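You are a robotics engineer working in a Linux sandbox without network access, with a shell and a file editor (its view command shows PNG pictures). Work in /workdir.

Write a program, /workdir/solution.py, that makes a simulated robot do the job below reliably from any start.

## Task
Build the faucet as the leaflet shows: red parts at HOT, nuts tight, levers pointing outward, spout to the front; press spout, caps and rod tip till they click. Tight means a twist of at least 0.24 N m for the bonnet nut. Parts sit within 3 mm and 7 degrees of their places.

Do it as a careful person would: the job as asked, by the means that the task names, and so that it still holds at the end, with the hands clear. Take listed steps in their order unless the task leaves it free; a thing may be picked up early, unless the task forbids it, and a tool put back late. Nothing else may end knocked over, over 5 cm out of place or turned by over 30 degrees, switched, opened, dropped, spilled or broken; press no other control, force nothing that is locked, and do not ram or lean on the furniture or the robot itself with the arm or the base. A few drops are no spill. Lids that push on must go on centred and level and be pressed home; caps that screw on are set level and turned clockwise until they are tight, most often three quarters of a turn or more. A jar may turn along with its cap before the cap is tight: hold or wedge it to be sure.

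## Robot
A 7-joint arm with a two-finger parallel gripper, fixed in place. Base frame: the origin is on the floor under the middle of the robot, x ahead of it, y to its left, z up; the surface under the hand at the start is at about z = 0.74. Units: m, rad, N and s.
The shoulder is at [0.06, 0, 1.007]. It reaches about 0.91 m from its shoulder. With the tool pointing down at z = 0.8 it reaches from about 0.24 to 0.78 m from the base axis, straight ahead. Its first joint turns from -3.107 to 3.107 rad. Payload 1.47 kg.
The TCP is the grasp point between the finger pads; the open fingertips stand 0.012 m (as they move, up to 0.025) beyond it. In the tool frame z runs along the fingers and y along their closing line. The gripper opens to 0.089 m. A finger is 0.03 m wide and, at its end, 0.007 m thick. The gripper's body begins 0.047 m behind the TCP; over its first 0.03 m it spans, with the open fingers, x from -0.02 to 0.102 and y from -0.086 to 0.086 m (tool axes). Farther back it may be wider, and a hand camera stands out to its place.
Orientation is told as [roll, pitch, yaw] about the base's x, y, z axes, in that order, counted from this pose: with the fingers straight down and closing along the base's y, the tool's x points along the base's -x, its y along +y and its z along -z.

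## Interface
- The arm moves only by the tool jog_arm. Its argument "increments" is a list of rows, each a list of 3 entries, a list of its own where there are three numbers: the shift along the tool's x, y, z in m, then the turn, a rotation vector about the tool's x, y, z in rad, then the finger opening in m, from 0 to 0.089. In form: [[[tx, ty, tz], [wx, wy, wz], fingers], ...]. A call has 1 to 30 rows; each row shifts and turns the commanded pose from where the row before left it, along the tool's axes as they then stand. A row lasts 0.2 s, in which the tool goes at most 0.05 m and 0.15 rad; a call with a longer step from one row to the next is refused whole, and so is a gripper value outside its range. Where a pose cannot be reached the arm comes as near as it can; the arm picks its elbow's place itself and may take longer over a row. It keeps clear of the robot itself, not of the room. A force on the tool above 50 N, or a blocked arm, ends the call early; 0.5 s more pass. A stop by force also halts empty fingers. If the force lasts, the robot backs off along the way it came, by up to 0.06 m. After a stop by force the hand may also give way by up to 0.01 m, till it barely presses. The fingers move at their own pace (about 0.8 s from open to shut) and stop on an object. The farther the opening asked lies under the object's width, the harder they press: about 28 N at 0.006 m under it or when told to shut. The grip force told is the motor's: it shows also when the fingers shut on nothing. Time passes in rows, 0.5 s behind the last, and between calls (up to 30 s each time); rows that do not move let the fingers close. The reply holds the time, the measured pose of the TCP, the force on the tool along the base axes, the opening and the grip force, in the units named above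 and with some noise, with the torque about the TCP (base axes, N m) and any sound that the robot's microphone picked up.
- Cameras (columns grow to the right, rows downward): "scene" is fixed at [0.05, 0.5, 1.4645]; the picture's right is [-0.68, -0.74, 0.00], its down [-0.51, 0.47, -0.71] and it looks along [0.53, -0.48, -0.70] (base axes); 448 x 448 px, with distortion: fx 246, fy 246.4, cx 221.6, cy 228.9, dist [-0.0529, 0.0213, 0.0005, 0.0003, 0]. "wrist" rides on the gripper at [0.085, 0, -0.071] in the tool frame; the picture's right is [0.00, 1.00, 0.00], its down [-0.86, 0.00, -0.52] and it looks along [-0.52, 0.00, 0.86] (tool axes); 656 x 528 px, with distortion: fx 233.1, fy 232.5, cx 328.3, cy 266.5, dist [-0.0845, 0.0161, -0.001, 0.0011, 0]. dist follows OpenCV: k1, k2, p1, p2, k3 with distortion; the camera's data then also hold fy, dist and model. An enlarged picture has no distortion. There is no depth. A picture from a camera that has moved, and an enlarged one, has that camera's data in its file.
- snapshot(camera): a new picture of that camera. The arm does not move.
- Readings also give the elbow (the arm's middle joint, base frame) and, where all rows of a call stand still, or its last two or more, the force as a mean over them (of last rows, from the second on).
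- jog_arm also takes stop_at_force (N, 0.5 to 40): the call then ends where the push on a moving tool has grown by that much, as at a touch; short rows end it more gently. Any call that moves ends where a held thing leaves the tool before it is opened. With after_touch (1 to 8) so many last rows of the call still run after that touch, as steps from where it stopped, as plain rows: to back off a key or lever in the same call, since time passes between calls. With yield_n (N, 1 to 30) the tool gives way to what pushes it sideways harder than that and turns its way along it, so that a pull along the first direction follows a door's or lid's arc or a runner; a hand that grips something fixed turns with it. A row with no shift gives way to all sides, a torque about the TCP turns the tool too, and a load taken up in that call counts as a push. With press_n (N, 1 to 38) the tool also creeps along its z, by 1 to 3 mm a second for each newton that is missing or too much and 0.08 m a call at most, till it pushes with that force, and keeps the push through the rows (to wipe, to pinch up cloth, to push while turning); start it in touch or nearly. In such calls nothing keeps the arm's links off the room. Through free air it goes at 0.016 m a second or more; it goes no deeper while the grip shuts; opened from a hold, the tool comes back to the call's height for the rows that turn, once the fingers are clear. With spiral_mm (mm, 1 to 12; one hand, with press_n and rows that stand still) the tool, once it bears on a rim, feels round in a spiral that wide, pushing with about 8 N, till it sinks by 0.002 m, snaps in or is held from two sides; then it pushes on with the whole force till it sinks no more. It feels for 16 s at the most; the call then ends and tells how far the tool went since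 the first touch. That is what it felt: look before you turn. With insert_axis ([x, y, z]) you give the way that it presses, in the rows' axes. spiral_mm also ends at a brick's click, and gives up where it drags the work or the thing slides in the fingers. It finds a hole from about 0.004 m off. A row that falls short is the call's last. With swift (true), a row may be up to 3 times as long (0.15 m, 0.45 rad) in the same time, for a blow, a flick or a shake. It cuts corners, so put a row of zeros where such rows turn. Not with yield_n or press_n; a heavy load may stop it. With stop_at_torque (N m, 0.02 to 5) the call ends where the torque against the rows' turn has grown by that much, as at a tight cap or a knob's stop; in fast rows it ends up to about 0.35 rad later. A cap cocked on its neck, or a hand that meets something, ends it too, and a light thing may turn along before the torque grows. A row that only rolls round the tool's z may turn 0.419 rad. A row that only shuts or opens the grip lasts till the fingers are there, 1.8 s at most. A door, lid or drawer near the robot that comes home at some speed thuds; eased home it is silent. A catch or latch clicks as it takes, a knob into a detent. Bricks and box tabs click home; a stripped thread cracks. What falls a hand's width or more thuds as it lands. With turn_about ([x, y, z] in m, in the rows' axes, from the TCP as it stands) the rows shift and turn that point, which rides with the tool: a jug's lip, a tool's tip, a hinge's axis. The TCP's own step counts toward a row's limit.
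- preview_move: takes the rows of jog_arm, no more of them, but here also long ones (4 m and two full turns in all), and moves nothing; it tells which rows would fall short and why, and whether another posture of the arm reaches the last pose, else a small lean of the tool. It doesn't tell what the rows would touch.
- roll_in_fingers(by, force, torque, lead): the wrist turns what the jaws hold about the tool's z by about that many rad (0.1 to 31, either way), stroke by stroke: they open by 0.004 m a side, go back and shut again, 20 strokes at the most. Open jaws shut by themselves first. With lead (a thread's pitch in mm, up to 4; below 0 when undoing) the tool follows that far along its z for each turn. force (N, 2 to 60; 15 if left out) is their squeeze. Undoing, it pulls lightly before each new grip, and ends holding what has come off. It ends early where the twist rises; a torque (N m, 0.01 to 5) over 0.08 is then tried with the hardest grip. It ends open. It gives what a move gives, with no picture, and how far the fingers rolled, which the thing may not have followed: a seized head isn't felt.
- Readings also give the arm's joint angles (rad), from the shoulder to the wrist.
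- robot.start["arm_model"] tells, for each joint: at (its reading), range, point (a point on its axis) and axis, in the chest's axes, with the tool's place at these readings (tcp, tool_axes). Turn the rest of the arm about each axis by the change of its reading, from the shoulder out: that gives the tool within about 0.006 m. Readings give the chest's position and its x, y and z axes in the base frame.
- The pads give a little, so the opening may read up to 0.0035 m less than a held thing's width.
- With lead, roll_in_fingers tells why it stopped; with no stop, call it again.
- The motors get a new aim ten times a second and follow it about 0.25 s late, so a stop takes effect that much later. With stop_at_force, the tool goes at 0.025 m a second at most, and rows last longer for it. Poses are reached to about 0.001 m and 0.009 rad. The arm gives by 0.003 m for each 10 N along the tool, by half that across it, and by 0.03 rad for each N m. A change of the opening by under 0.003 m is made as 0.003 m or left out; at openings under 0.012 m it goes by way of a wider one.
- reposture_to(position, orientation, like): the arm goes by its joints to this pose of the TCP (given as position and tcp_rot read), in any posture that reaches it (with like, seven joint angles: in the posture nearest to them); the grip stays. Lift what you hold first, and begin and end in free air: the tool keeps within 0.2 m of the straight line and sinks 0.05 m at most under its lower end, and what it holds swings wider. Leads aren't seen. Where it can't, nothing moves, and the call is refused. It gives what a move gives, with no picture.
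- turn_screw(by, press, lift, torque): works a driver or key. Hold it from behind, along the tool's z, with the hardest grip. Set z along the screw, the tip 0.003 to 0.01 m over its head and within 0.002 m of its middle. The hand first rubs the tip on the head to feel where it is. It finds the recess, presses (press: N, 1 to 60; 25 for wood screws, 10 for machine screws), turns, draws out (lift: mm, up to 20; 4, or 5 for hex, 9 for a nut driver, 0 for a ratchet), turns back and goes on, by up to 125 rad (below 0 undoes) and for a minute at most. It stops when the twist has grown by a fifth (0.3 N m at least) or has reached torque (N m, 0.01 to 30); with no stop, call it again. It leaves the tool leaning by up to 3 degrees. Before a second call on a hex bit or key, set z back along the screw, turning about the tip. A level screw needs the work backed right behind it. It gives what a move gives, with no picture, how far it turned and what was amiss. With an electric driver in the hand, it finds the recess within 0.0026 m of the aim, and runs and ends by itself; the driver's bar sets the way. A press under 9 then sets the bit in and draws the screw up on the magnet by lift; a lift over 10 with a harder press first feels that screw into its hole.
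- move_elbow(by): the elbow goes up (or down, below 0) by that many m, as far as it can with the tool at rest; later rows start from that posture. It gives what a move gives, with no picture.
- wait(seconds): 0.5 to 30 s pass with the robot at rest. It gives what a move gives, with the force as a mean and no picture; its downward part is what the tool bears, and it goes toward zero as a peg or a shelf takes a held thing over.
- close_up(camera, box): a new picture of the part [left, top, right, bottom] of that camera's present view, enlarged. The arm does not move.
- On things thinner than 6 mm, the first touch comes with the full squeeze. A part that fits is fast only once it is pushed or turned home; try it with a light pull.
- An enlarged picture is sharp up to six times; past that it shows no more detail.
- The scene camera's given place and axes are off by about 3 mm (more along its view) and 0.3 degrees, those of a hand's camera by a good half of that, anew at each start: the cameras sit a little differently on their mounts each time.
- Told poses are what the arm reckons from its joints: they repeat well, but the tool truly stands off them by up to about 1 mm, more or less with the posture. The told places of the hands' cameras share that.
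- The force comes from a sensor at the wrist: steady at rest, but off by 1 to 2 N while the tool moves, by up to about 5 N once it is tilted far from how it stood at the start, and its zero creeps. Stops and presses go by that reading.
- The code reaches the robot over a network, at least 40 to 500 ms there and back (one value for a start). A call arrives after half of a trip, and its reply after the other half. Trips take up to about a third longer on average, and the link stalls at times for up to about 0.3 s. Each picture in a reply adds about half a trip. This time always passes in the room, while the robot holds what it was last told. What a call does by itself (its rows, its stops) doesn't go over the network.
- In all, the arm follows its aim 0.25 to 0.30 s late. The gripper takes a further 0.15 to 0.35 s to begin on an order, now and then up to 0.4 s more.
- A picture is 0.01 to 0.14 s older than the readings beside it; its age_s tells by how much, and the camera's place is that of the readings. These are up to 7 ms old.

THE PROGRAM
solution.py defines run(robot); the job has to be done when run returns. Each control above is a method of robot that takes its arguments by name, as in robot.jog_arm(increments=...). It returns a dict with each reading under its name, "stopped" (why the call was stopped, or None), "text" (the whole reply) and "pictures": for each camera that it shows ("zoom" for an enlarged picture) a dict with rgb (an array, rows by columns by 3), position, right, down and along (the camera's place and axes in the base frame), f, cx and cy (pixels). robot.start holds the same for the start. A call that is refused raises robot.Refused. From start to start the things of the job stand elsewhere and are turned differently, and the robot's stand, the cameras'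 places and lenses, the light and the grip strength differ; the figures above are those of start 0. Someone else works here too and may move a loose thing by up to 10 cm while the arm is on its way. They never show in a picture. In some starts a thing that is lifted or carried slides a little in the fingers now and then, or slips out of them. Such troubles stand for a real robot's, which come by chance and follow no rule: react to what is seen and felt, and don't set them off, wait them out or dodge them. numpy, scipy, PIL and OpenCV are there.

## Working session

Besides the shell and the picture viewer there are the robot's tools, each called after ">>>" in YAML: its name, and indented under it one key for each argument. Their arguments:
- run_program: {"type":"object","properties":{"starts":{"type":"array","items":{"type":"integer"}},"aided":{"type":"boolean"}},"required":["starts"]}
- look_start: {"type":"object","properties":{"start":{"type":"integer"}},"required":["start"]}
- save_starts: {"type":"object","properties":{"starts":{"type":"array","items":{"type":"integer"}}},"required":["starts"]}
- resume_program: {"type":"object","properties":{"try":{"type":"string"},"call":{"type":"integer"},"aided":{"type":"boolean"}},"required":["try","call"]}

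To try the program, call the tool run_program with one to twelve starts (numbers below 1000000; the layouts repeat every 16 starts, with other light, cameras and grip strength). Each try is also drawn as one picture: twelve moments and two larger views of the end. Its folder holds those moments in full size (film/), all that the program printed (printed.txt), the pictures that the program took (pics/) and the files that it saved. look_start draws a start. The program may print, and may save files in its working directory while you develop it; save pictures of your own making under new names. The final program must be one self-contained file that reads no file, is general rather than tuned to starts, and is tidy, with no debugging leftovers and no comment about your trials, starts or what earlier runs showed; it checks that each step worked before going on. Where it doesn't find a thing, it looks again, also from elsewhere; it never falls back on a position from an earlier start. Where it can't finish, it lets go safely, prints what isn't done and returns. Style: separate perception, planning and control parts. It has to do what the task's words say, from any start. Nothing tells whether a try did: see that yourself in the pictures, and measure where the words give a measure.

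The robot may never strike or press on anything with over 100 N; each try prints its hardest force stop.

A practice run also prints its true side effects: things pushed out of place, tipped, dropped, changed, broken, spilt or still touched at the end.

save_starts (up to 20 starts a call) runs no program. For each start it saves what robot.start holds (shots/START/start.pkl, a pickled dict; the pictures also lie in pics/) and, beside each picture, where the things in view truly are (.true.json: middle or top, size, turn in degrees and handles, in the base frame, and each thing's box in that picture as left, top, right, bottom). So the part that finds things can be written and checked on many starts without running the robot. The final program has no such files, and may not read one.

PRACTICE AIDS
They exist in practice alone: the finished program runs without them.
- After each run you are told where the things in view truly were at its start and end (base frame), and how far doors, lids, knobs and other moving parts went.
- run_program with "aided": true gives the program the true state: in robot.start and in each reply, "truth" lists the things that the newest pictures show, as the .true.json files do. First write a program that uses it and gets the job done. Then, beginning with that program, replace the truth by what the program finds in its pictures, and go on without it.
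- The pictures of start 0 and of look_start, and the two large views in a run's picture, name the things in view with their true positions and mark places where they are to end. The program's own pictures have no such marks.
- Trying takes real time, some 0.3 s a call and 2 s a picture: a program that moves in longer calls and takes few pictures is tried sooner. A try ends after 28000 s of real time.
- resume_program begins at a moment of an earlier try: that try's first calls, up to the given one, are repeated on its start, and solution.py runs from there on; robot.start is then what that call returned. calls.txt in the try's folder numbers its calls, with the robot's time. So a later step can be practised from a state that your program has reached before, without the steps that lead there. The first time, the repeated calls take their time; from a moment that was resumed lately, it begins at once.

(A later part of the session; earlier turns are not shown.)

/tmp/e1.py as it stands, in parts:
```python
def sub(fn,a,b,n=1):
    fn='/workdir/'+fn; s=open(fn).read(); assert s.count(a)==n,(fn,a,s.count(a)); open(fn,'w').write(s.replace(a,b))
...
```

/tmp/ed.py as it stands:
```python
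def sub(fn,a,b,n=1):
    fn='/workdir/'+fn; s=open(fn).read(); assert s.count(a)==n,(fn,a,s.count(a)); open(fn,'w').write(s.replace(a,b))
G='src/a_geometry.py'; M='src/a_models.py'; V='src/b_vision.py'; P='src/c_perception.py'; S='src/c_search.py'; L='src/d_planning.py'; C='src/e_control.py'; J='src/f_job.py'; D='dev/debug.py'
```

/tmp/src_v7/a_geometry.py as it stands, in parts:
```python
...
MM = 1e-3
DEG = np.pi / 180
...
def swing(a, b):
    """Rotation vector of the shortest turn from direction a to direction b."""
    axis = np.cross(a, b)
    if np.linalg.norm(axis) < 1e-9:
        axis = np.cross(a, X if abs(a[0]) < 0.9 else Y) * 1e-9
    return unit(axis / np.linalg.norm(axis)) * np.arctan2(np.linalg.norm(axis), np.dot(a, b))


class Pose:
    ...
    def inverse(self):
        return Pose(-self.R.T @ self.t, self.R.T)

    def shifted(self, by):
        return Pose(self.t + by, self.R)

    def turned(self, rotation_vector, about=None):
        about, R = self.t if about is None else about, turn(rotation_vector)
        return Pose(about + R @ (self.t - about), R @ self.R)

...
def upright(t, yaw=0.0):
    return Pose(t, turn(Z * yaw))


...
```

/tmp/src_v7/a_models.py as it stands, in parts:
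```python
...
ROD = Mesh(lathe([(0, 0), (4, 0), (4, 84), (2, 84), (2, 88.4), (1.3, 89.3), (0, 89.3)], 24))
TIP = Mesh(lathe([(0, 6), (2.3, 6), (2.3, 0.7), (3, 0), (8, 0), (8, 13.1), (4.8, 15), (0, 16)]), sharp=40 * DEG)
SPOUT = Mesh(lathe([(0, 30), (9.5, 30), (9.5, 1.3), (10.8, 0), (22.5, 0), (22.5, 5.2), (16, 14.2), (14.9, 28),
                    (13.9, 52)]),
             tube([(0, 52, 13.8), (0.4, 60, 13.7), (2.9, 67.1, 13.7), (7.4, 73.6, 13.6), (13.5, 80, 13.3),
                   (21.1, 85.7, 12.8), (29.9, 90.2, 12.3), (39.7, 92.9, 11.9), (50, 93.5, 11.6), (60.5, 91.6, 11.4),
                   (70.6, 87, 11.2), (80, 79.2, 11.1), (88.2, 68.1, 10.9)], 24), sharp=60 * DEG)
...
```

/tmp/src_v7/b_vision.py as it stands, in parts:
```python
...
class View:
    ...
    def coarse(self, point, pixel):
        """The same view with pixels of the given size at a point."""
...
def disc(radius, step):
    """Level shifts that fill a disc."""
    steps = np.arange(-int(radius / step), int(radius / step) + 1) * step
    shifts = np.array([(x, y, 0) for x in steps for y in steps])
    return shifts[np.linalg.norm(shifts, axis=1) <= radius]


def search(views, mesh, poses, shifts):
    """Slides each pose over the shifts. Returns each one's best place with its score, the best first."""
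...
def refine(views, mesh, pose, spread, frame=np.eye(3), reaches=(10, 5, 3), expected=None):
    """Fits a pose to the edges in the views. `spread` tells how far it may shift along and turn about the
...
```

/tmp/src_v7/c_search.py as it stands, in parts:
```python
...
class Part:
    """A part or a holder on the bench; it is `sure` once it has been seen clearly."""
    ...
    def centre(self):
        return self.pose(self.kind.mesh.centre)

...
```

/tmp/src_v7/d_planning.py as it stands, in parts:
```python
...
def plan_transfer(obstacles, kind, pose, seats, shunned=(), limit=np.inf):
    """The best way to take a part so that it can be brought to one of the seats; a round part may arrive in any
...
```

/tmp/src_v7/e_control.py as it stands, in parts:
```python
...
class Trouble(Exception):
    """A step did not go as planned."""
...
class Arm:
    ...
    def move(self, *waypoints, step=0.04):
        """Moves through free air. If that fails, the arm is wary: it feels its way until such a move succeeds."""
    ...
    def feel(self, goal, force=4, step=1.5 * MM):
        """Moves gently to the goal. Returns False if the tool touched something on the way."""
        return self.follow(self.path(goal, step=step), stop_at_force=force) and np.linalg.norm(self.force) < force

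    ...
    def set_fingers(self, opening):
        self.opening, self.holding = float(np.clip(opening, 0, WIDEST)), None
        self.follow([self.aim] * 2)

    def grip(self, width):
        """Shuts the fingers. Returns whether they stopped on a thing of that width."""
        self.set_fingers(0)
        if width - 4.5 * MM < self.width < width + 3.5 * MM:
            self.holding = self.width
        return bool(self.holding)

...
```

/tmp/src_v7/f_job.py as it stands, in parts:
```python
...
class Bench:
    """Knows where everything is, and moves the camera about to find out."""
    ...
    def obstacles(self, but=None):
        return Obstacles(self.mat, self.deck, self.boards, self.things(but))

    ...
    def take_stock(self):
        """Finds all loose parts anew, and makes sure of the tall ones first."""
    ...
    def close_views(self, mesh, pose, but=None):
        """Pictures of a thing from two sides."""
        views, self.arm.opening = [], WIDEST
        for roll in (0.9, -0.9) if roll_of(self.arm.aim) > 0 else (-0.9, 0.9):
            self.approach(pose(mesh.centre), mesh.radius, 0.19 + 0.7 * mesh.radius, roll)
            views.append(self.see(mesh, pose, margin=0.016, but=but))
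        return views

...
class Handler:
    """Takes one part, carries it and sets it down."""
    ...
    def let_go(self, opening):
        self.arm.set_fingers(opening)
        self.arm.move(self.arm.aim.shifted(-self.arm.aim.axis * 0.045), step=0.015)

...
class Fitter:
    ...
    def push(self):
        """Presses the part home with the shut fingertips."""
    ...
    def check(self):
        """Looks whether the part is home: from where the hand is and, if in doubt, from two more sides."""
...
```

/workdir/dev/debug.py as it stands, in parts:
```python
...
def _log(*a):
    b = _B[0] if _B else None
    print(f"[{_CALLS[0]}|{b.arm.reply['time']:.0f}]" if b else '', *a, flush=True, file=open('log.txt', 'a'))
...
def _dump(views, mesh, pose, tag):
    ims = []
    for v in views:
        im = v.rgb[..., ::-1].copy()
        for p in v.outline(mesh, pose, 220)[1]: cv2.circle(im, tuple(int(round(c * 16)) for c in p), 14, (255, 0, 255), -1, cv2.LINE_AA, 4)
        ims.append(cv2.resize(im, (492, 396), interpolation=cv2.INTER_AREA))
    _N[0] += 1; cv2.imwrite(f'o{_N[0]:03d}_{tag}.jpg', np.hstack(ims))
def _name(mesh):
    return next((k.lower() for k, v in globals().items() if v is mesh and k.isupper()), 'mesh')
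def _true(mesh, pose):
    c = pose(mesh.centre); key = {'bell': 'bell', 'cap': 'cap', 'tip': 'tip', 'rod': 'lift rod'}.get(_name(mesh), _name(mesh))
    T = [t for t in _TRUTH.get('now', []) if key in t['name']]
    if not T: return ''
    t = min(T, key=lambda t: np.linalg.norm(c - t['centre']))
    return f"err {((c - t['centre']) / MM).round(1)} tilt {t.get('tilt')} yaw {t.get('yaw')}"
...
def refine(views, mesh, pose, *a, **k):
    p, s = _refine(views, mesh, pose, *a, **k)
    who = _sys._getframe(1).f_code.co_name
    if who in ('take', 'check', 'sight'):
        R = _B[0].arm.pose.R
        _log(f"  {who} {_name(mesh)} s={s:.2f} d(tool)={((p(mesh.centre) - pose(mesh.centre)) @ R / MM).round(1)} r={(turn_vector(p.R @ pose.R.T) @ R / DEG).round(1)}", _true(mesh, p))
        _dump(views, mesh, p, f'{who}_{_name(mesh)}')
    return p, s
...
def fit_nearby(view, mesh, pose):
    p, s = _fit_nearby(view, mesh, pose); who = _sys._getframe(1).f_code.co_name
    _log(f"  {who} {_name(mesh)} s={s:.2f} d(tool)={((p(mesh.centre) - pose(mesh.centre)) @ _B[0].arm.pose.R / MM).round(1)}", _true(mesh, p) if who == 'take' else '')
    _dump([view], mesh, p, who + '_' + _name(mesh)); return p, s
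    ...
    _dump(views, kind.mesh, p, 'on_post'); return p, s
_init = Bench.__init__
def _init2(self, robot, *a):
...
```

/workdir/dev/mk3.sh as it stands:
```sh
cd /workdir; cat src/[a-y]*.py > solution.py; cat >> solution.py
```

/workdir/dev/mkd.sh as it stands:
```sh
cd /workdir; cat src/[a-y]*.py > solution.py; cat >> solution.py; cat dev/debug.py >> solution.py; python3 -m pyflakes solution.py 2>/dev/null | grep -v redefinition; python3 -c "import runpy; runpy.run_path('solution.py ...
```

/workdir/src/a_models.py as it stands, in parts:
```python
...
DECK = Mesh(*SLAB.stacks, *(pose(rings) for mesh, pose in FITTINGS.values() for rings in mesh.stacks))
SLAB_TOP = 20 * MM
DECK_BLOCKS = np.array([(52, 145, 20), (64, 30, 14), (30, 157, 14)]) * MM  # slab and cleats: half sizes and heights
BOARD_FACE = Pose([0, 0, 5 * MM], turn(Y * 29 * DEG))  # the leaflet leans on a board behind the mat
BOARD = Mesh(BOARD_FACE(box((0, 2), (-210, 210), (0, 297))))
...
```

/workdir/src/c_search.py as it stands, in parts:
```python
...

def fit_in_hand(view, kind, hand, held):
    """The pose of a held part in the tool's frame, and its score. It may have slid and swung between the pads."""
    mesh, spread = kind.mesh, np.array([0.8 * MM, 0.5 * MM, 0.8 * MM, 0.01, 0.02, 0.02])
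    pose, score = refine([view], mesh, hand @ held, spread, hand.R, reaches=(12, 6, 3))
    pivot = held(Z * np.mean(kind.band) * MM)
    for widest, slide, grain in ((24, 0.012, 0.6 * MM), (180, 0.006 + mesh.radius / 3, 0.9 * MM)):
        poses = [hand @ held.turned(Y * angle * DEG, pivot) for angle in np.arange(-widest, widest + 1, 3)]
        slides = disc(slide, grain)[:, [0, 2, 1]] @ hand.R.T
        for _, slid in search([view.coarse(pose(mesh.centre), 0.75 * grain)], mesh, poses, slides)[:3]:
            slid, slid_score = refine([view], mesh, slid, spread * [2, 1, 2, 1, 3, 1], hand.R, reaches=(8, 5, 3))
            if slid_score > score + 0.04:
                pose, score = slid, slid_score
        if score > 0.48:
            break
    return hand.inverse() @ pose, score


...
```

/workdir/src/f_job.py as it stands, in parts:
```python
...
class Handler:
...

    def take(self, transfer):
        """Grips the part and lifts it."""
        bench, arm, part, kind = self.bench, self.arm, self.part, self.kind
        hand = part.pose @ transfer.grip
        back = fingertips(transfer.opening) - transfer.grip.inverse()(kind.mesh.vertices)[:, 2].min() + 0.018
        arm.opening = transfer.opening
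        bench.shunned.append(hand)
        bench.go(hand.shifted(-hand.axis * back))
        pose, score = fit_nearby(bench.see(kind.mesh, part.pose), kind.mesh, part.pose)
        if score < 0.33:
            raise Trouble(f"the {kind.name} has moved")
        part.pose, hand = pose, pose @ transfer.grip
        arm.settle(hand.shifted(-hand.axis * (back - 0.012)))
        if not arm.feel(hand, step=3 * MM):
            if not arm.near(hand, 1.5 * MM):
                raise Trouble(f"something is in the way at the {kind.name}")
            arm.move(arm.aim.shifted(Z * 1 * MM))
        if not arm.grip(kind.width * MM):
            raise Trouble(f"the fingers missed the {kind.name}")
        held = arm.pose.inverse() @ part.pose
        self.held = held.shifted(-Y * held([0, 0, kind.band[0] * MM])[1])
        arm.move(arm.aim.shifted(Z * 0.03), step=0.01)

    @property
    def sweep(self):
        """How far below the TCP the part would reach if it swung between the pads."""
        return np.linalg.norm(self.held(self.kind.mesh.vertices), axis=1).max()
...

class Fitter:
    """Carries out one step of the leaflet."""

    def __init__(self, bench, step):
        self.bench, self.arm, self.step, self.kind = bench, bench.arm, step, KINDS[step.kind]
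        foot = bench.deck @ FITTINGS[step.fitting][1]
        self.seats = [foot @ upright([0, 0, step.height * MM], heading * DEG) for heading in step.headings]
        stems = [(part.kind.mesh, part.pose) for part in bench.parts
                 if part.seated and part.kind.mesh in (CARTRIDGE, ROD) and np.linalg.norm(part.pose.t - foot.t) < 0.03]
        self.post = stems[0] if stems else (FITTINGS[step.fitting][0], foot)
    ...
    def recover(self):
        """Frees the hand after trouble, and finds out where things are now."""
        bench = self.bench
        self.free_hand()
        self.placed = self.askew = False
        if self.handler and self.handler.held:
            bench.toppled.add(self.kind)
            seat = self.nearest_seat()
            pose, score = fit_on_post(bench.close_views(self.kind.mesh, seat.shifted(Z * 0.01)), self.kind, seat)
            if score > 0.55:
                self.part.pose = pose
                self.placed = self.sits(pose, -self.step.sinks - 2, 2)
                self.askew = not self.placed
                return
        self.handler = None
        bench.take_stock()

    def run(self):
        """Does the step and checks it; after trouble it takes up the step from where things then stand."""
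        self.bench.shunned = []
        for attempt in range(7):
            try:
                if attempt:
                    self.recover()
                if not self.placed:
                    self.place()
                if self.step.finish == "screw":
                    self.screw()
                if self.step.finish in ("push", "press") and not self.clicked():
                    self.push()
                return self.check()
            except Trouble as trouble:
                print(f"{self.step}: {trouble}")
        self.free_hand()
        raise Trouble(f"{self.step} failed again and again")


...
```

```bash
cd /workdir; cat /tmp/ed.py - > /tmp/e1.py <<'EOF'
sub(J,'''    def take(self, transfer):
        """Grips the part and lifts it."""
        bench, arm, part, kind''','''    def reach(self, transfer):
        """Brings the open fingers around the part."""
        bench, arm, part, kind''')
sub(J,'''            arm.move(arm.aim.shifted(Z * 1 * MM))
        if not arm.grip(kind.width * MM):
            raise Trouble(f"the fingers missed the {kind.name}")
        held = arm.pose.inverse() @ part.pose
''','''            arm.move(arm.aim.shifted(Z * 1 * MM))

    def take(self, transfer):
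        """Grips the part and lifts it."""
        arm, kind = self.arm, self.kind
        self.reach(transfer)
        if not arm.grip(kind.width * MM):
            raise Trouble(f"the fingers missed the {kind.name}")
        held = arm.pose.inverse() @ self.part.pose
''')
sub(J,'''class Fitter:
    """Carries out''','''def straighten_rod(bench):
    """The rod has play in its guide and may stay leaning after a knock. If it does, stands it up by its top."""
    arm, pivot = bench.arm, bench.deck(ROD_PIVOT)
    stack = [part for part in bench.parts
             if part.kind.mesh in (ROD, TIP) and np.hypot(*(part.pose.t - pivot)[:2]) < 7 * MM]
    if not stack:
        return
    part = max(stack, key=lambda part: part.centre[2])
    kind, home = part.kind, upright([*pivot[:2], part.pose.t[2]])
    for _ in range(4):
        pose, score = fit_leaning(bench.close_views(kind.mesh, home), kind.mesh, home, pivot)
        if score < 0.36:
            raise Trouble(f"the {kind.name} does not show over the guide")
        top = pose(Z * kind.band[1] * MM) - pivot
        if np.hypot(*top[:2]) < 1.8 * MM:
            return
        transfer = plan_transfer(bench.obstacles(part), kind, pose, [home])
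        if transfer:
            handler = Handler(bench, Part(kind, pose))
            handler.reach(transfer)
            arm.set_fingers(0)
            arm.move(arm.aim.turned(swing(top, Z), pivot))
            handler.let_go(transfer.opening)
    raise Trouble("the rod leans")


class Fitter:
    """Carries out''')
sub(J,'''        self.handler = None
        bench.take_stock()
''','''        self.handler = None
        bench.take_stock()
        straighten_rod(bench)
''')
sub(J,'''                    self.push()
                return self.check()''','''                    self.push()
                straighten_rod(self.bench)
                return self.check()''')
sub(M,'''SLAB_TOP = 20 * MM
''','''SLAB_TOP = 20 * MM
ROD_PIVOT = np.array([37, 0, 28]) * MM  # the point in the guide about which the rod can lean
''')
sub(S,'''def fit_in_hand(''','''def fit_leaning(views, mesh, pose, pivot):
    """The pose and score of a part that may lean by a few degrees about a pivot."""
    poses = [pose.turned(tip, pivot) for tip in disc(4.5 * DEG, 0.75 * DEG)]
    shifts = (disc(0.9 * MM, 0.4 * MM)[:, None] + np.arange(-3, 2, 0.5)[:, None] * Z * MM).reshape(-1, 3)
    found = search([view.coarse(pose.t, 0.4 * MM) for view in views], mesh, poses, shifts)[0][1]
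    return refine(views, mesh, found, [MM, MM, MM, 0.01, 0.01, 0], reaches=(5, 3))


def fit_in_hand(''')
sub(D,"if who in ('take', 'check', 'sight'):","if who in ('check', 'sight'):")
sub(D,"_true(mesh, p) if who == 'take' else ''","_true(mesh, p) if who == 'reach' else ''")
sub(D,"_init = Bench.__init__",'''_fit_leaning = fit_leaning
def fit_leaning(views, mesh, pose, pivot):
    p, s = _fit_leaning(views, mesh, pose, pivot); top = Z * (0.084 if mesh is ROD else 0.0131)
    _log(f"  leaning {_name(mesh)} s={s:.2f} top off {((p(top) - pose(top)) / MM).round(1)} tilt {p.tilt / DEG:.1f}", _true(mesh, p))
    _dump(views, mesh, p, 'leaning'); return p, s
_init = Bench.__init__''')
EOF
python3 /tmp/e1.py
cat > dev/rod_test.py <<'EOF'


_leaflet = leaflet
def leaflet(hot, cold):
    return [s for s in _leaflet(hot, cold) if s.kind in ("spout", "rod", "tip") or (s.kind, s.fitting) == ("ring", "stub")]
_straighten = straighten_rod; _NUDGED = set()
def straighten_rod(bench):
    arm, pivot = bench.arm, bench.deck(ROD_PIVOT)
    stack = [p for p in bench.parts if np.hypot(*(p.pose.t - pivot)[:2]) < 7 * MM and p.kind.mesh in (ROD, TIP)]
    spout = any(p.kind.mesh is SPOUT and np.hypot(*(p.pose.t - bench.deck.t)[:2]) < 5 * MM for p in bench.parts)
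    if stack and (len(stack), spout) not in _NUDGED:
        _NUDGED.add((len(stack), spout))
        part = max(stack, key=lambda p: p.centre[2]); kind = part.kind
        home = upright([*pivot[:2], part.pose.t[2] - (1.6 * MM if kind.mesh is TIP and not part.seated else 0)])
        transfer = plan_transfer(bench.obstacles(part), kind, home, [home])
        h = Handler(bench, Part(kind, home)); h.reach(transfer); arm.set_fingers(0)
        a = np.random.default_rng(int(abs(bench.deck.t[0]) * 1e6) + len(_NUDGED)).uniform(0, 6.28)
        arm.feel(arm.aim.turned(np.array([np.cos(a), np.sin(a), 0]) * 3.7 * DEG, pivot), force=4)
        h.let_go(transfer.opening + 6 * MM); _log('NUDGED', round(a, 2))
    return _straighten(bench)
EOF
sh dev/mkd.sh < dev/rod_test.py
```

```text
(no output)
```

>>> run_program:
  starts: [0,1,2,3,4,8]
  aided: true

```text
start 0: the program ran to its end; ended at 470 s after 279 calls; force stops 0; side effects: none; picture: runs/039_start0/film.png
truly, at the start (base frame, m): red cartridge middle [0.595, -0.19, 0.785], turned -90.0 degrees; chrome bell cover middle [0.53, -0.315, 0.771], turned -95.0 degrees; faucet lever middle [0.401, -0.224, 0.757], turned 155.0 degrees; blue cartridge middle [0.595, 0.21, 0.785], turned -90.0 degrees; chrome bell cover middle [0.334, 0.345, 0.771], turned 55.0 degrees; faucet lever middle [0.408, 0.234, 0.757], turned 110.0 degrees; black base ring middle [0.317, 0.262, 0.753], turned -45.0 degrees; black base ring middle [0.417, 0.142, 0.754], turned -137.0 degrees; black base ring middle [0.495, -0.2, 0.754], turned -90.0 degrees; drain lift rod middle [0.5, 0.32, 0.794], turned -90.0 degrees; bonnet nut middle [0.595, -0.265, 0.758], turned -90.0 degrees; red index cap middle [0.466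, -0.141, 0.755], turned 157.0 degrees; bonnet nut middle [0.595, 0.285, 0.758], turned -90.0 degrees; blue index cap middle [0.423, 0.393, 0.755], turned -32.0 degrees; faucet spout middle [0.423, -0.33, 0.803], turned -90.0 degrees; brass rod tip middle [0.436, -0.083, 0.757], turned 25.0 degrees
truly, at the end (base frame, m): red cartridge middle [0.595, -0.19, 0.785], turned -90.0 degrees; chrome bell cover middle [0.53, -0.315, 0.771], turned -95.0 degrees; faucet lever middle [0.401, -0.224, 0.757], turned 155.0 degrees; blue cartridge middle [0.595, 0.21, 0.785], turned -90.0 degrees; chrome bell cover middle [0.334, 0.345, 0.771], turned 55.0 degrees; faucet lever middle [0.408, 0.234, 0.757], turned 110.0 degrees; black base ring middle [0.317, 0.262, 0.753], turned -45.0 degrees; black base ring middle [0.545, 0.01, 0.774], turned -158.0 degrees; black base ring middle [0.495, -0.2, 0.754], turned -90.0 degrees; drain lift rod middle [0.582, 0.009, 0.814], turned -121.0 degrees; bonnet nut middle [0.595, -0.265, 0.758], turned -90.0 degrees; red index cap middle [0.466, -0.141, 0.755], turned 157.0 degrees; bonnet nut middle [0.595, 0.285, 0.758], turned -90.0 degrees; blue index cap middle [0.423, 0.393, 0.755], turned -32.0 degrees; faucet spout middle [0.504, 0.01, 0.834], turned -90.0 degrees; brass rod tip middle [0.582, 0.009, 0.862], turned -6.0 degrees
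tip (guide): the tip has moved
The faucet is built.

start 1: the program ran to its end; ended at 535 s after 243 calls; force stops 0; side effects: none; picture: runs/039_start1/film.png
truly, at the start (base frame, m): red cartridge middle [0.59, 0.322, 0.785], turned -45.0 degrees; chrome bell cover middle [0.693, 0.137, 0.768], turned -143.0 degrees; faucet lever middle [0.477, 0.152, 0.757], turned -45.0 degrees; blue cartridge middle [0.308, 0.605, 0.785], turned -45.0 degrees; chrome bell cover middle [0.048, 0.492, 0.771], turned 65.0 degrees; faucet lever middle [0.138, 0.492, 0.757], turned 135.0 degrees; black base ring middle [0.214, 0.78, 0.75], turned 46.0 degrees; black base ring middle [0.265, 0.565, 0.754], turned -94.0 degrees; black base ring middle [0.436, 0.238, 0.754], turned -136.0 degrees; drain lift rod middle [0.163, 0.615, 0.794], turned -45.0 degrees; bonnet nut middle [0.662, 0.269, 0.758], turned -45.0 degrees; red index cap middle [0.62, 0.343, 0.755], turned 157.0 degrees; bonnet nut middle [0.255, 0.658, 0.758], turned -45.0 degrees; blue index cap middle [0.114, 0.393, 0.746], turned 144.0 degrees; faucet spout middle [0.567, 0.101, 0.803], turned -45.0 degrees; brass rod tip middle [0.354, 0.315, 0.757], turned -39.0 degrees
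truly, at the end (base frame, m): red cartridge middle [0.59, 0.322, 0.785], turned -45.0 degrees; chrome bell cover middle [0.693, 0.137, 0.768], turned -143.0 degrees; faucet lever middle [0.477, 0.152, 0.757], turned -45.0 degrees; blue cartridge middle [0.308, 0.605, 0.785], turned -45.0 degrees; chrome bell cover middle [0.048, 0.492, 0.771], turned 65.0 degrees; faucet lever middle [0.138, 0.492, 0.757], turned 135.0 degrees; black base ring middle [0.214, 0.78, 0.75], turned 46.0 degrees; black base ring middle [0.265, 0.565, 0.754], turned -94.0 degrees; black base ring middle [0.414, 0.428, 0.774], turned -115.0 degrees; drain lift rod middle [0.44, 0.454, 0.814], turned -71.0 degrees; bonnet nut middle [0.662, 0.269, 0.758], turned -45.0 degrees; red index cap middle [0.62, 0.343, 0.755], turned 157.0 degrees; bonnet nut middle [0.255, 0.658, 0.758], turned -45.0 degrees; blue index cap middle [0.114, 0.393, 0.746], turned 144.0 degrees; faucet spout middle [0.385, 0.399, 0.834], turned -45.0 degrees; brass rod tip middle [0.44, 0.454, 0.862], turned -36.0 degrees
The faucet is built.

start 2: the program ran to its end; ended at 479 s after 236 calls; force stops 0; side effects: none; picture: runs/039_start2/film.png
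truly, at the start (base frame, m): red cartridge middle [0.661, 0.322, 0.785], turned -45.0 degrees; chrome bell cover middle [0.65, 0.21, 0.771], turned 95.0 degrees; faucet lever middle [0.548, 0.152, 0.757], turned -45.0 degrees; blue cartridge middle [0.378, 0.605, 0.785], turned -45.0 degrees; chrome bell cover middle [0.143, 0.662, 0.768], turned 150.0 degrees; faucet lever middle [0.208, 0.492, 0.757], turned 135.0 degrees; black base ring middle [0.3, 0.541, 0.754], turned -45.0 degrees; black base ring middle [0.307, 0.393, 0.754], turned -45.0 degrees; black base ring middle [0.469, 0.193, 0.754], turned -74.0 degrees; bonnet nut middle [0.714, 0.269, 0.758], turned -45.0 degrees; red index cap middle [0.619, 0.294, 0.755], turned -35.0 degrees; bonnet nut middle [0.313, 0.653, 0.758], turned -24.0 degrees; blue index cap middle [0.355, 0.697, 0.755], turned -169.0 degrees; faucet spout middle [0.638, 0.101, 0.803], turned -45.0 degrees; brass rod tip middle [0.412, 0.325, 0.757], turned 122.0 degrees
truly, at the end (base frame, m): red cartridge middle [0.661, 0.322, 0.785], turned -45.0 degrees; chrome bell cover middle [0.65, 0.21, 0.771], turned 95.0 degrees; faucet lever middle [0.548, 0.152, 0.757], turned -45.0 degrees; blue cartridge middle [0.378, 0.605, 0.785], turned -45.0 degrees; chrome bell cover middle [0.143, 0.662, 0.768], turned 150.0 degrees; faucet lever middle [0.208, 0.492, 0.757], turned 135.0 degrees; black base ring middle [0.3, 0.541, 0.754], turned -45.0 degrees; black base ring middle [0.484, 0.428, 0.774], turned -61.0 degrees; black base ring middle [0.469, 0.193, 0.754], turned -74.0 degrees; drain lift rod middle [0.51, 0.454, 0.814], turned -77.0 degrees; bonnet nut middle [0.714, 0.269, 0.758], turned -45.0 degrees; red index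 cap middle [0.619, 0.294, 0.755], turned -35.0 degrees; bonnet nut middle [0.313, 0.653, 0.758], turned -24.0 degrees; blue index cap middle [0.355, 0.697, 0.755], turned -169.0 degrees; faucet spout middle [0.456, 0.399, 0.834], turned -44.0 degrees; brass rod tip middle [0.51, 0.454, 0.862], turned 124.0 degrees
The faucet is built.

start 3: the program ran to its end; ended at 417 s after 243 calls; force stops 0; side effects: none; picture: runs/039_start3/film.png
truly, at the start (base frame, m): red cartridge middle [0.696, 0.287, 0.785], turned -45.0 degrees; chrome bell cover middle [0.824, 0.084, 0.762], turned -146.0 degrees; faucet lever middle [0.583, 0.117, 0.757], turned -45.0 degrees; blue cartridge middle [0.413, 0.569, 0.785], turned -45.0 degrees; chrome bell cover middle [0.243, 0.336, 0.769], turned 143.0 degrees; faucet lever middle [0.244, 0.456, 0.757], turned 135.0 degrees; black base ring middle [0.136, 0.467, 0.754], turned -39.0 degrees; black base ring middle [0.327, 0.39, 0.754], turned -78.0 degrees; black base ring middle [0.609, 0.19, 0.754], turned 165.0 degrees; drain lift rod middle [0.268, 0.58, 0.794], turned -45.0 degrees; bonnet nut middle [0.749, 0.245, 0.758], turned -77.0 degrees; red index cap middle [0.717, 0.334, 0.755], turned -148.0 degrees; bonnet nut middle [0.36, 0.622, 0.758], turned -45.0 degrees; blue index cap middle [0.29, 0.656, 0.755], turned -1.0 degrees; faucet spout middle [0.673, 0.066, 0.803], turned -45.0 degrees; brass rod tip middle [0.46, 0.319, 0.757], turned 135.0 degrees
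truly, at the end (base frame, m): red cartridge middle [0.696, 0.287, 0.785], turned -45.0 degrees; chrome bell cover middle [0.824, 0.084, 0.762], turned -146.0 degrees; faucet lever middle [0.583, 0.117, 0.757], turned -45.0 degrees; blue cartridge middle [0.413, 0.569, 0.785], turned -45.0 degrees; chrome bell cover middle [0.243, 0.336, 0.769], turned 143.0 degrees; faucet lever middle [0.244, 0.456, 0.757], turned 135.0 degrees; black base ring middle [0.136, 0.467, 0.754], turned -39.0 degrees; black base ring middle [0.52, 0.393, 0.774], turned -91.0 degrees; black base ring middle [0.609, 0.19, 0.754], turned 165.0 degrees; drain lift rod middle [0.546, 0.419, 0.814], turned -74.0 degrees; bonnet nut middle [0.749, 0.245, 0.758], turned -77.0 degrees; red index cap middle [0.717, 0.334, 0.755], turned -148.0 degrees; bonnet nut middle [0.36, 0.622, 0.758], turned -45.0 degrees; blue index cap middle [0.29, 0.656, 0.755], turned -1.0 degrees; faucet spout middle [0.491, 0.364, 0.834], turned -45.0 degrees; brass rod tip middle [0.546, 0.419, 0.862], turned 147.0 degrees
The faucet is built.

start 4: the program ran to its end; ended at 1737 s after 502 calls; force stops 0; side effects: none; picture: runs/039_start4/film.png
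truly, at the start (base frame, m): red cartridge middle [0.555, 0.287, 0.785], turned -45.0 degrees; chrome bell cover middle [0.614, 0.018, 0.762], turned 18.0 degrees; faucet lever middle [0.442, 0.117, 0.757], turned -45.0 degrees; blue cartridge middle [0.272, 0.569, 0.785], turned -45.0 degrees; chrome bell cover middle [0.145, 0.335, 0.771], turned 102.0 degrees; faucet lever middle [0.08, 0.444, 0.757], turned -153.0 degrees; black base ring middle [0.15, 0.523, 0.754], turned 120.0 degrees; black base ring middle [0.385, 0.257, 0.754], turned -41.0 degrees; black base ring middle [0.36, 0.151, 0.754], turned -62.0 degrees; drain lift rod middle [0.127, 0.58, 0.794], turned -45.0 degrees; bonnet nut middle [0.608, 0.234, 0.758], turned -45.0 degrees; red index cap middle [0.53, 0.366, 0.755], turned -125.0 degrees; bonnet nut middle [0.219, 0.622, 0.758], turned -45.0 degrees; blue index cap middle [-0.016, 0.524, 0.755], turned 110.0 degrees; faucet spout middle [0.532, 0.066, 0.803], turned -45.0 degrees; brass rod tip middle [0.256, 0.368, 0.757], turned -162.0 degrees
truly, at the end (base frame, m): red cartridge middle [0.555, 0.287, 0.785], turned -45.0 degrees; chrome bell cover middle [0.614, 0.018, 0.762], turned 18.0 degrees; faucet lever middle [0.442, 0.117, 0.757], turned -45.0 degrees; blue cartridge middle [0.272, 0.569, 0.785], turned -45.0 degrees; chrome bell cover middle [0.145, 0.335, 0.771], turned 102.0 degrees; faucet lever middle [0.08, 0.444, 0.757], turned -153.0 degrees; black base ring middle [0.15, 0.523, 0.754], turned 120.0 degrees; black base ring middle [0.378, 0.392, 0.774], turned -25.0 degrees; black base ring middle [0.36, 0.151, 0.754], turned -62.0 degrees; drain lift rod middle [0.404, 0.419, 0.814], turned -75.0 degrees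; bonnet nut middle [0.608, 0.234, 0.758], turned -45.0 degrees; red index cap middle [0.53, 0.366, 0.755], turned -125.0 degrees; bonnet nut middle [0.219, 0.622, 0.758], turned -45.0 degrees; blue index cap middle [-0.016, 0.524, 0.755], turned 110.0 degrees; faucet spout middle [0.494, 0.453, 0.769], turned -90.0 degrees; brass rod tip middle [0.404, 0.419, 0.862], turned -172.0 degrees
spout (stub): the part left the fingers
spout (stub): the spout is not where it was
spout (stub): the hand cannot get at the spout
spout (stub): the hand cannot get at the spout
spout (stub): the hand cannot get at the spout
spout (stub): the hand cannot get at the spout
spout (stub): the hand cannot get at the spout
Stopped: spout (stub) failed again and again. Not done: spout (stub).

start 8: the program ran to its end; ended at 469 s after 263 calls; force stops 0; side effects: none; picture: runs/039_start8/film.png
truly, at the start (base frame, m): red cartridge middle [0.555, 0.287, 0.785], turned -45.0 degrees; chrome bell cover middle [0.741, 0.134, 0.762], turned 11.0 degrees; faucet lever middle [0.443, 0.132, 0.757], turned 126.0 degrees; blue cartridge middle [0.272, 0.569, 0.785], turned -45.0 degrees; chrome bell cover middle [-0.042, 0.462, 0.767], turned 34.0 degrees; faucet lever middle [0.102, 0.456, 0.757], turned 135.0 degrees; black base ring middle [0.293, 0.186, 0.754], turned 58.0 degrees; black base ring middle [0.187, 0.384, 0.754], turned 141.0 degrees; black base ring middle [0.414, 0.212, 0.754], turned 40.0 degrees; drain lift rod middle [0.127, 0.58, 0.794], turned -45.0 degrees; bonnet nut middle [0.608, 0.234, 0.758], turned -45.0 degrees; red index cap middle [0.525, 0.351, 0.755], turned -37.0 degrees; bonnet nut middle [0.236, 0.614, 0.758], turned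 51.0 degrees; blue index cap middle [0.104, 0.644, 0.755], turned 174.0 degrees; faucet spout middle [0.532, 0.066, 0.803], turned -45.0 degrees; brass rod tip middle [0.329, 0.309, 0.757], turned 148.0 degrees
truly, at the end (base frame, m): red cartridge middle [0.555, 0.287, 0.785], turned -45.0 degrees; chrome bell cover middle [0.741, 0.134, 0.762], turned 11.0 degrees; faucet lever middle [0.443, 0.132, 0.757], turned 126.0 degrees; blue cartridge middle [0.272, 0.569, 0.785], turned -45.0 degrees; chrome bell cover middle [-0.042, 0.462, 0.767], turned 34.0 degrees; faucet lever middle [0.102, 0.456, 0.757], turned 135.0 degrees; black base ring middle [0.293, 0.186, 0.754], turned 58.0 degrees; black base ring middle [0.187, 0.384, 0.754], turned 141.0 degrees; black base ring middle [0.378, 0.392, 0.774], turned 78.0 degrees; drain lift rod middle [0.404, 0.419, 0.814], turned -75.0 degrees; bonnet nut middle [0.608, 0.234, 0.758], turned -45.0 degrees; red index cap middle [0.525, 0.351, 0.755], turned -37.0 degrees; bonnet nut middle [0.236, 0.614, 0.758], turned 51.0 degrees; blue index cap middle [0.104, 0.644, 0.755], turned 174.0 degrees; faucet spout middle [0.35, 0.364, 0.834], turned -45.0 degrees; brass rod tip middle [0.404, 0.419, 0.862], turned 156.0 degrees
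ring (stub): the part left the fingers
The faucet is built.
```

```bash
cd /workdir; sh dev/mk3.sh </dev/null; for s in 0 1 2 3 4 8; do echo == $s; grep -E "leaning|NUDGED|TROUBLE|STEP" runs/039_start$s/log.txt | cut -c1-170; done
```

```text
== 0
[46|102] STEP ring (stub) real 380s
[72|140] STEP rod (guide) real 426s
[107|189] NUDGED 2.93
[111|196]   leaning rod s=0.73 top off [1.6 3.8 0.8] tilt 3.1 err [-0.2 -0.5  1. ] tilt 3 yaw -121.0
[123|216]   leaning rod s=0.72 top off [-0.2  0.5  0.4] tilt 0.1 err [-0.2  0.1  0.6] tilt 0 yaw -121.0
[125|218] STEP tip (guide) real 522s
[131|228] TROUBLE the tip has moved at [ 0.436 -0.084  0.809] in ['run', 'place', 'take_for', 'take', 'reach']
[153|291]   leaning rod s=0.71 top off [0.  0.4 1.2] tilt 0.1 err [0.  0.1 1.4] tilt 0 yaw -121.0
[197|343] NUDGED 4.32
[201|350]   leaning tip s=0.74 top off [-5.1  2.7 -1.5] tilt 3.6 err [0.3 0.2 0.6] tilt 4 yaw -5.0
[216|371]   leaning tip s=0.82 top off [ 0.2 -0.4 -1.9] tilt 0.1 err [ 0.3 -0.8  0.2] tilt 0 yaw -5.0
[218|373] STEP spout (stub) real 804s
[260|440] NUDGED 1.96
[264|447]   leaning tip s=0.80 top off [5.  0.4 0.1] tilt 3.5 err [-0.3 -0.   0.6] tilt 3 yaw -5.0
[276|465]   leaning tip s=0.74 top off [-0.2 -0.4 -0.1] tilt 0.3 err [-0.1  0.3  0.4] tilt 0 yaw -6.0
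== 1
[54|150] STEP ring (stub) real 399s
[81|204] STEP rod (guide) real 458s
[115|272] NUDGED 5.08
[119|281]   leaning rod s=0.63 top off [0.6 0.2 1.2] tilt 0.2 err [-0.5  0.3  1.2] tilt 0 yaw -71.0
[121|284] STEP tip (guide) real 552s
[167|368] NUDGED 4.04
[171|377]   leaning tip s=0.78 top off [-4.6  3.3 -2. ] tilt 3.5 err [-1.4  0.1 -0. ] tilt 4 yaw -36.0
[183|402]   leaning tip s=0.79 top off [ 0.7 -0.5 -1.6] tilt 0.0 err [-0.3 -0.5  0.4] tilt 0 yaw -36.0
[185|406] STEP spout (stub) real 699s
[221|488] NUDGED 4.71
[225|497]   leaning tip s=0.64 top off [-5.1 -0.5  0.7] tilt 3.2 err [-0.9  0.6  1. ] tilt 3 yaw -36.0
[240|527]   leaning tip s=0.72 top off [ 0.4 -0.3  0.3] tilt 0.1 err [-0.6 -0.2  0.7] tilt 0 yaw -36.0
== 2
[46|120] STEP ring (stub) real 399s
[71|166] STEP rod (guide) real 449s
[98|222] NUDGED 4.5
[102|230]   leaning rod s=0.71 top off [ 0.5 -0.   1.1] tilt 0.1 err [-0.  1.  2.] tilt 0 yaw -75.0
[104|233] STEP tip (guide) real 529s
[156|318] NUDGED 0.27
[160|326]   leaning tip s=0.79 top off [ 0.9 -5.8 -1.6] tilt 3.7 err [0.3 0.5 1.3] tilt 4 yaw 125.0
[173|352]   leaning tip s=0.78 top off [ 0.4 -0.1 -1.5] tilt 0.2 err [-0.2  0.9  1.4] tilt 0 yaw 124.0
[175|354] STEP spout (stub) real 718s
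[217|441] NUDGED 5.29
[221|449]   leaning tip s=0.75 top off [-5.4 -2.9 -0. ] tilt 3.9 err [0.3 0.2 1.2] tilt 4 yaw 124.0
[233|472]   leaning tip s=0.71 top off [-0.3 -0.3 -0.1] tilt 0.5 err [0.1 0.7 1.1] tilt 0 yaw 124.0
== 3
[48|112] STEP ring (stub) real 378s
[70|148] STEP rod (guide) real 420s
[104|200] NUDGED 3.43
[108|207]   leaning rod s=0.68 top off [ 0.1 -0.4  0.9] tilt 0.2 err [-0.1  0.4  0.4] tilt 0 yaw -75.0
[110|210] STEP tip (guide) real 501s
[163|281] NUDGED 4.38
[167|288]   leaning tip s=0.76 top off [-5.5  1.4 -2.2] tilt 3.4 err [-0.3  0.1 -0.8] tilt 4 yaw 147.0
[182|310]   leaning tip s=0.79 top off [ 0.1  0.4 -1.9] tilt 0.2 err [-0.   0.2 -0.5] tilt 0 yaw 147.0
[184|313] STEP spout (stub) real 650s
[224|384] NUDGED 4.84
[228|391]   leaning tip s=0.69 top off [-5.8 -0.1 -0.1] tilt 4.1 err [ 0.5 -0.3 -0.3] tilt 4 yaw 147.0
[240|411]   leaning tip s=0.72 top off [-0.1 -0.1 -0.3] tilt 0.0 err [-0.2 -0.3 -0.5] tilt 0 yaw 147.0
== 4
[50|109] STEP ring (stub) real 387s
[72|142] STEP rod (guide) real 433s
[105|193] NUDGED 2.03
[109|200]   leaning rod s=0.68 top off [-0.4 -0.1  0.8] tilt 0.4 err [-0.1 -0.4  0.6] tilt 0 yaw -75.0
[111|202] STEP tip (guide) real 511s
[157|260] NUDGED 0.23
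[161|267]   leaning tip s=0.74 top off [ 0.8 -5.7 -1.6] tilt 3.6 err [-0.1 -0.5  0.1] tilt 4 yaw -172.0
[173|287]   leaning tip s=0.80 top off [-0.5  0.3 -1.9] tilt 0.2 err [-0.3  0.1 -0.2] tilt 0 yaw -172.0
[175|289] STEP spout (stub) real 631s
[189|321] TROUBLE the part left the fingers at [0.359 0.359 0.986] in ['move', 'follow', 'command', '_note2', 'note']
[219|437]   leaning tip s=0.79 top off [-0.5  0.2  0.2] tilt 0.1 err [-0.3  0.1  0.3] tilt 0 yaw -172.0
[237|472] TROUBLE the spout is not where it was at [0.481 0.5   0.908] in ['run', '_fit2', 'run', 'place', 'take_for']
[307|955]   leaning tip s=0.78 top off [-0.5  0.1  0.2] tilt 0.2 err [-0.3 -0.   0.3] tilt 0 yaw -172.0
[315|969] TROUBLE the hand cannot get at the spout at [0.572 0.111 0.86 ] in ['run', 'place', 'take_for', 'f', 'shove']
[357|1174]   leaning tip s=0.74 top off [-0.4  0.3  0.2] tilt 0.2 err [-0.2  0.1  0.3] tilt 0 yaw -172.0
[365|1188] TROUBLE the hand cannot get at the spout at [0.571 0.111 0.86 ] in ['run', 'place', 'take_for', 'f', 'shove']
[387|1280]   leaning tip s=0.80 top off [-0.5  0.2  0.1] tilt 0.1 err [-0.3  0.1  0.2] tilt 0 yaw -172.0
[395|1294] TROUBLE the hand cannot get at the spout at [0.575 0.083 0.86 ] in ['run', 'place', 'take_for', 'f', 'shove']
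[461|1609]   leaning tip s=0.78 top off [-0.5  0.  -0. ] tilt 0.2 err [-0.3 -0.1  0.1] tilt 0 yaw -172.0
[469|1623] TROUBLE the hand cannot get at the spout at [0.575 0.083 0.861] in ['run', 'place', 'take_for', 'f', 'shove']
[491|1715]   leaning tip s=0.76 top off [-0.4  0.2 -0. ] tilt 0.3 err [-0.2  0.1  0.1] tilt 0 yaw -172.0
[499|1729] TROUBLE the hand cannot get at the spout at [0.575 0.083 0.86 ] in ['run', 'place', 'take_for', 'f', 'shove']
[501|1735] TROUBLE spout (stub) failed again and again at [0.575 0.083 0.905] in ['<module>', 'run', 'run', '_fit2', 'run']
== 8
[44|102] STEP ring (stub) real 359s
[58|123] TROUBLE the part left the fingers at [0.414 0.213 0.875] in ['move', 'follow', 'command', '_note2', 'note']
[107|230] STEP rod (guide) real 568s
[134|274] NUDGED 2.75
[138|281]   leaning rod s=0.67 top off [-0.  -0.4  1.1] tilt 0.2 err [-0.1  0.5  0.8] tilt 0 yaw -75.0
[140|284] STEP tip (guide) real 633s
[190|345] NUDGED 4.37
[194|352]   leaning tip s=0.75 top off [-5.1  1.9 -1.4] tilt 3.3 err [-0.8 -0.3  0.2] tilt 4 yaw 156.0
[206|372]   leaning tip s=0.60 top off [ 0.5  0.4 -1.5] tilt 0.2 err [-0.5  0.2  0.1] tilt 0 yaw 156.0
[208|374] STEP spout (stub) real 758s
[244|437] NUDGED 1.81
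[248|445]   leaning tip s=0.66 top off [ 5.7 -0.1 -0.1] tilt 3.4 err [-0.6 -0.2 -0. ] tilt 4 yaw 156.0
[260|464]   leaning tip s=0.68 top off [-0.7 -0.  -0.1] tilt 0.7 err [-0.6 -0.1 -0.1] tilt 0 yaw 156.0
```

```bash
cd /workdir; sed -n '/STEP spout/,$p' runs/039_start4/log.txt | cut -c1-190 | head -70; ls runs/039_start4/*.jpg | tail -30
```

```text
[175|289] STEP spout (stub) real 631s
[179|297]   locate spout s=0.69 at [562.2  96.4 750.4] moved [ 0.6 -0.9  0.1] tilt 2.9 yaw -134 err [ 2.8  2.6 -1. ] tilt 3 yaw -44.0
[179|297]   plan cost 0.10 grip-lean 0 lean 3 roll 0.61 at [ 0.   0.  59.7] open 43 (3.3s)
[181|304]   reach spout s=0.71 d(tool)=[-0.  -0.2  0. ] err [ 2.6  2.7 -1. ] tilt 3 yaw -44.0
[187|316]     grip 29.2 of 28.8 F [ 0.3 -0.1  0.2] 28.5N
[189|317]     heard thud F [0.1, -0.9, -0.2]
[189|317]     stopped: stopped in row 20: the held thing left the tool; the commanded pose is now the measured one
[189|321] TROUBLE the part left the fingers at [0.359 0.359 0.986] in ['move', 'follow', 'command', '_note2', 'note']
[195|331]   on_post spout s=0.37 off [-5.   2.2 -0.1] tilt 8 err [-105.3  -18.3   70.6] tilt 113 yaw -95.0
[207|352] spot [('nut', 1.14, [50, -274]), ('nut', 1.08, [50, 275]), ('red cartridge', 0.73, [50, -200]), ('blue cartridge', 0.74, [50, 200]), ('red cap', 1.12, [89, -126]), ('blue cap', 1.0
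[211|389]   locate spout s=0.20 at [-96.7 491.9 742.3] moved [ 15.4 -41.6   0.4] tilt 2.8 yaw 150 err [-631.6   72.3   26. ] tilt 113 yaw -95.0
[215|402]   locate spout s=0.73 at [465.1 387.3 790.6] moved [-3.8 -1.8  5.4] tilt 112.8 yaw 9 err [-2.9 -2.3  1.1] tilt 113 yaw -95.0
[219|437]   leaning tip s=0.79 top off [-0.5  0.2  0.2] tilt 0.1 err [-0.3  0.1  0.3] tilt 0 yaw -172.0
[223|443]   locate spout s=0.73 at [465.  387.4 790.8] moved [-0.   0.2  0.3] tilt 112.8 yaw 8 err [-2.9 -2.1  1.4] tilt 113 yaw -95.0
[223|443]   no plan (0.0s)
[227|451]   locate peg s=0.78 at [562.   95.7 749.2] moved [-0.2 -0.7  0. ] tilt 0.2 yaw 3 
[227|451]   no plan (0.0s)
[227|451]   no plan (0.0s)
[227|451]   no plan (0.1s)
[227|451]   no plan (0.0s)
[227|451]   no plan (0.0s)
[227|451]   no plan (0.0s)
[227|451]   no plan (0.0s)
[227|451]   no plan (0.1s)
[233|465]     SHOVED
[237|472]   locate spout s=0.43 at [456.  399.3 791.4] moved [ 3.1 -8.7  0.2] tilt 113.1 yaw 6 err [-4.2 -3.5  0.3] tilt 115 yaw -90.0
[237|472] TROUBLE the spout is not where it was at [0.481 0.5   0.908] in ['run', '_fit2', 'run', 'place', 'take_for']
[251|519] spot [('nut', 1.14, [50, -275]), ('nut', 1.08, [50, 275]), ('red cartridge', 0.72, [50, -200]), ('blue cartridge', 0.75, [50, 200]), ('red cap', 1.12, [89, -127]), ('blue cap', 1.0
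[255|558]   locate spout s=0.30 at [392.9  26.5 741.1] moved [ 25.7 -13.1 -10. ] tilt 0.8 yaw 136 err [-127.8 -399.9   24.2] tilt 115 yaw -90.0
[259|586]   locate spout s=0.43 at [445.9 410.4 790. ] moved [ 1.2  7.2 -1.5] tilt 116.1 yaw -7 err [-3.7 -3.  -3.7] tilt 115 yaw -90.0
[263|625]   locate spout s=0.33 at [442.3 -84.1 739.6] moved [-20.1 -28.  -12.1] tilt 0.7 yaw -43 err [ -23.9 -562.8   22.7] tilt 115 yaw -90.0
[267|662]   locate spout s=0.26 at [145.5 332.1 754. ] moved [-3.2 10.4 26.1] tilt 12.0 yaw -40 err [-327.  -153.5   36.2] tilt 115 yaw -90.0
[271|699]   locate spout s=0.33 at [-110.2  477.3  740.7] moved [ -1.9 -29.1   0.1] tilt 1.7 yaw 133 err [-629.    52.8   23.8] tilt 115 yaw -90.0
[283|739] spot [] missing ['spout']
[287|776]   locate spout s=0.34 at [-39.1 398.5 740. ] moved [-25.4 -13.6  -5.3] tilt 0.8 yaw -44 err [-506.8  -80.7   23.6] tilt 115 yaw -90.0
[291|814]   locate spout s=0.36 at [416.1 376.7 783.3] moved [ 1.6 -4.9 41.9] tilt 40.5 yaw 154 err [-84.9 -34.1  62.4] tilt 115 yaw -90.0
[295|849]   locate spout s=0.36 at [445.8 410.8 789.4] moved [  0.9  24.8 -35.5] tilt 115.3 yaw -161 err [-70.3  17.9  14.4] tilt 115 yaw -90.0
[299|884]   locate spout s=0.41 at [312.8 470.9 780.6] moved [-16.   -7.9  -1. ] tilt 30.9 yaw -30 err [-130.3   16.4   50.9] tilt 115 yaw -90.0
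[303|920]   locate spout s=0.71 at [445.6 410.6 789.2] moved [ 7.6 26.9 -1.4] tilt 115.6 yaw -15 err [-3.4 -1.   0.3] tilt 115 yaw -90.0
[307|955]   leaning tip s=0.78 top off [-0.5  0.1  0.2] tilt 0.2 err [-0.3 -0.   0.3] tilt 0 yaw -172.0
[311|961]   locate spout s=0.72 at [445.7 410.4 789.4] moved [ 0.1 -0.2  0. ] tilt 115.7 yaw -15 err [-3.2 -1.2  0.4] tilt 115 yaw -90.0
[311|961]   no plan (0.0s)
[315|969]   locate peg s=0.80 at [562.   95.8 749.1] moved [ 0.   0.1 -0.1] tilt 0.2 yaw 10 
[315|969]   no plan (0.0s)
[315|969]   no plan (0.0s)
[315|969]   no plan (0.1s)
[315|969]   no plan (0.0s)
[315|969]   no plan (0.0s)
[315|969]   no plan (0.0s)
[315|969]   no plan (0.0s)
[315|969]   no plan (0.1s)
[315|969] TROUBLE the hand cannot get at the spout at [0.572 0.111 0.86 ] in ['run', 'place', 'take_for', 'f', 'shove']
[329|988] spot [('nut', 1.13, [50, -275]), ('nut', 1.09, [50, 274]), ('red cartridge', 0.74, [50, -200]), ('blue cartridge', 0.73, [50, 199]), ('red cap', 1.12, [90, -126]), ('blue cap', 1.0
[333|1027]   locate spout s=0.28 at [477.9 -69.9 749. ] moved [-32.2   8.4   0.1] tilt 22.6 yaw 137 err [ -28.3 -515.    42.7] tilt 115 yaw -90.0
[337|1063]   locate spout s=0.27 at [385.9  -3.  763.6] moved [  5.6 -27.7 -23.4] tilt 98.2 yaw -13 err [-137.3 -404.2   19.2] tilt 115 yaw -90.0
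[349|1102] spot [] missing ['spout']
[353|1139]   locate spout s=0.57 at [446.5 407.7 782.3] moved [ 48.5  11.9 -55.5] tilt 111.3 yaw -14 err [-2.8 -1.9 -2.8] tilt 115 yaw -90.0
[357|1174]   leaning tip s=0.74 top off [-0.4  0.3  0.2] tilt 0.2 err [-0.2  0.1  0.3] tilt 0 yaw -172.0
[361|1180]   locate spout s=0.72 at [445.5 410.4 789.5] moved [-0.8  0.6  3.1] tilt 115.7 yaw -14 err [-3.6 -1.2  0.3] tilt 115 yaw -90.0
[361|1180]   no plan (0.0s)
[365|1188]   locate peg s=0.79 at [562.5  95.8 749.5] moved [0.4 0.  0.4] tilt 0.2 yaw 8 
[365|1188]   no plan (0.0s)
[365|1188]   no plan (0.0s)
[365|1188]   no plan (0.1s)
[365|1188]   no plan (0.0s)
[365|1188]   no plan (0.0s)
[365|1188]   no plan (0.0s)
[365|1188]   no plan (0.0s)
[365|1188]   no plan (0.1s)
[365|1188] TROUBLE the hand cannot get at the spout at [0.571 0.111 0.86 ] in ['run', 'place', 'take_for', 'f', 'shove']
runs/039_start4/o043_locate_spout.jpg
runs/039_start4/o044_locate_spout.jpg
runs/039_start4/o045_locate_spout.jpg
runs/039_start4/o046_locate_spout.jpg
runs/039_start4/o047_leaning.jpg
runs/039_start4/o048_locate_spout.jpg
runs/039_start4/o049_locate_mesh.jpg
runs/039_start4/o051_locate_spout.jpg
runs/039_start4/o052_locate_spout.jpg
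runs/039_start4/o054_locate_spout.jpg
runs/039_start4/o055_leaning.jpg
runs/039_start4/o056_locate_spout.jpg
runs/039_start4/o057_locate_mesh.jpg
runs/039_start4/o059_locate_spout.jpg
runs/039_start4/o060_leaning.jpg
runs/039_start4/o061_locate_spout.jpg
runs/039_start4/o062_locate_mesh.jpg
runs/039_start4/o064_locate_spout.jpg
runs/039_start4/o066_locate_spout.jpg
runs/039_start4/o067_locate_spout.jpg
runs/039_start4/o069_locate_spout.jpg
runs/039_start4/o070_locate_spout.jpg
runs/039_start4/o071_locate_spout.jpg
runs/039_start4/o072_leaning.jpg
runs/039_start4/o073_locate_spout.jpg
runs/039_start4/o074_locate_mesh.jpg
runs/039_start4/o076_locate_spout.jpg
runs/039_start4/o077_leaning.jpg
runs/039_start4/o078_locate_spout.jpg
runs/039_start4/o079_locate_mesh.jpg
```

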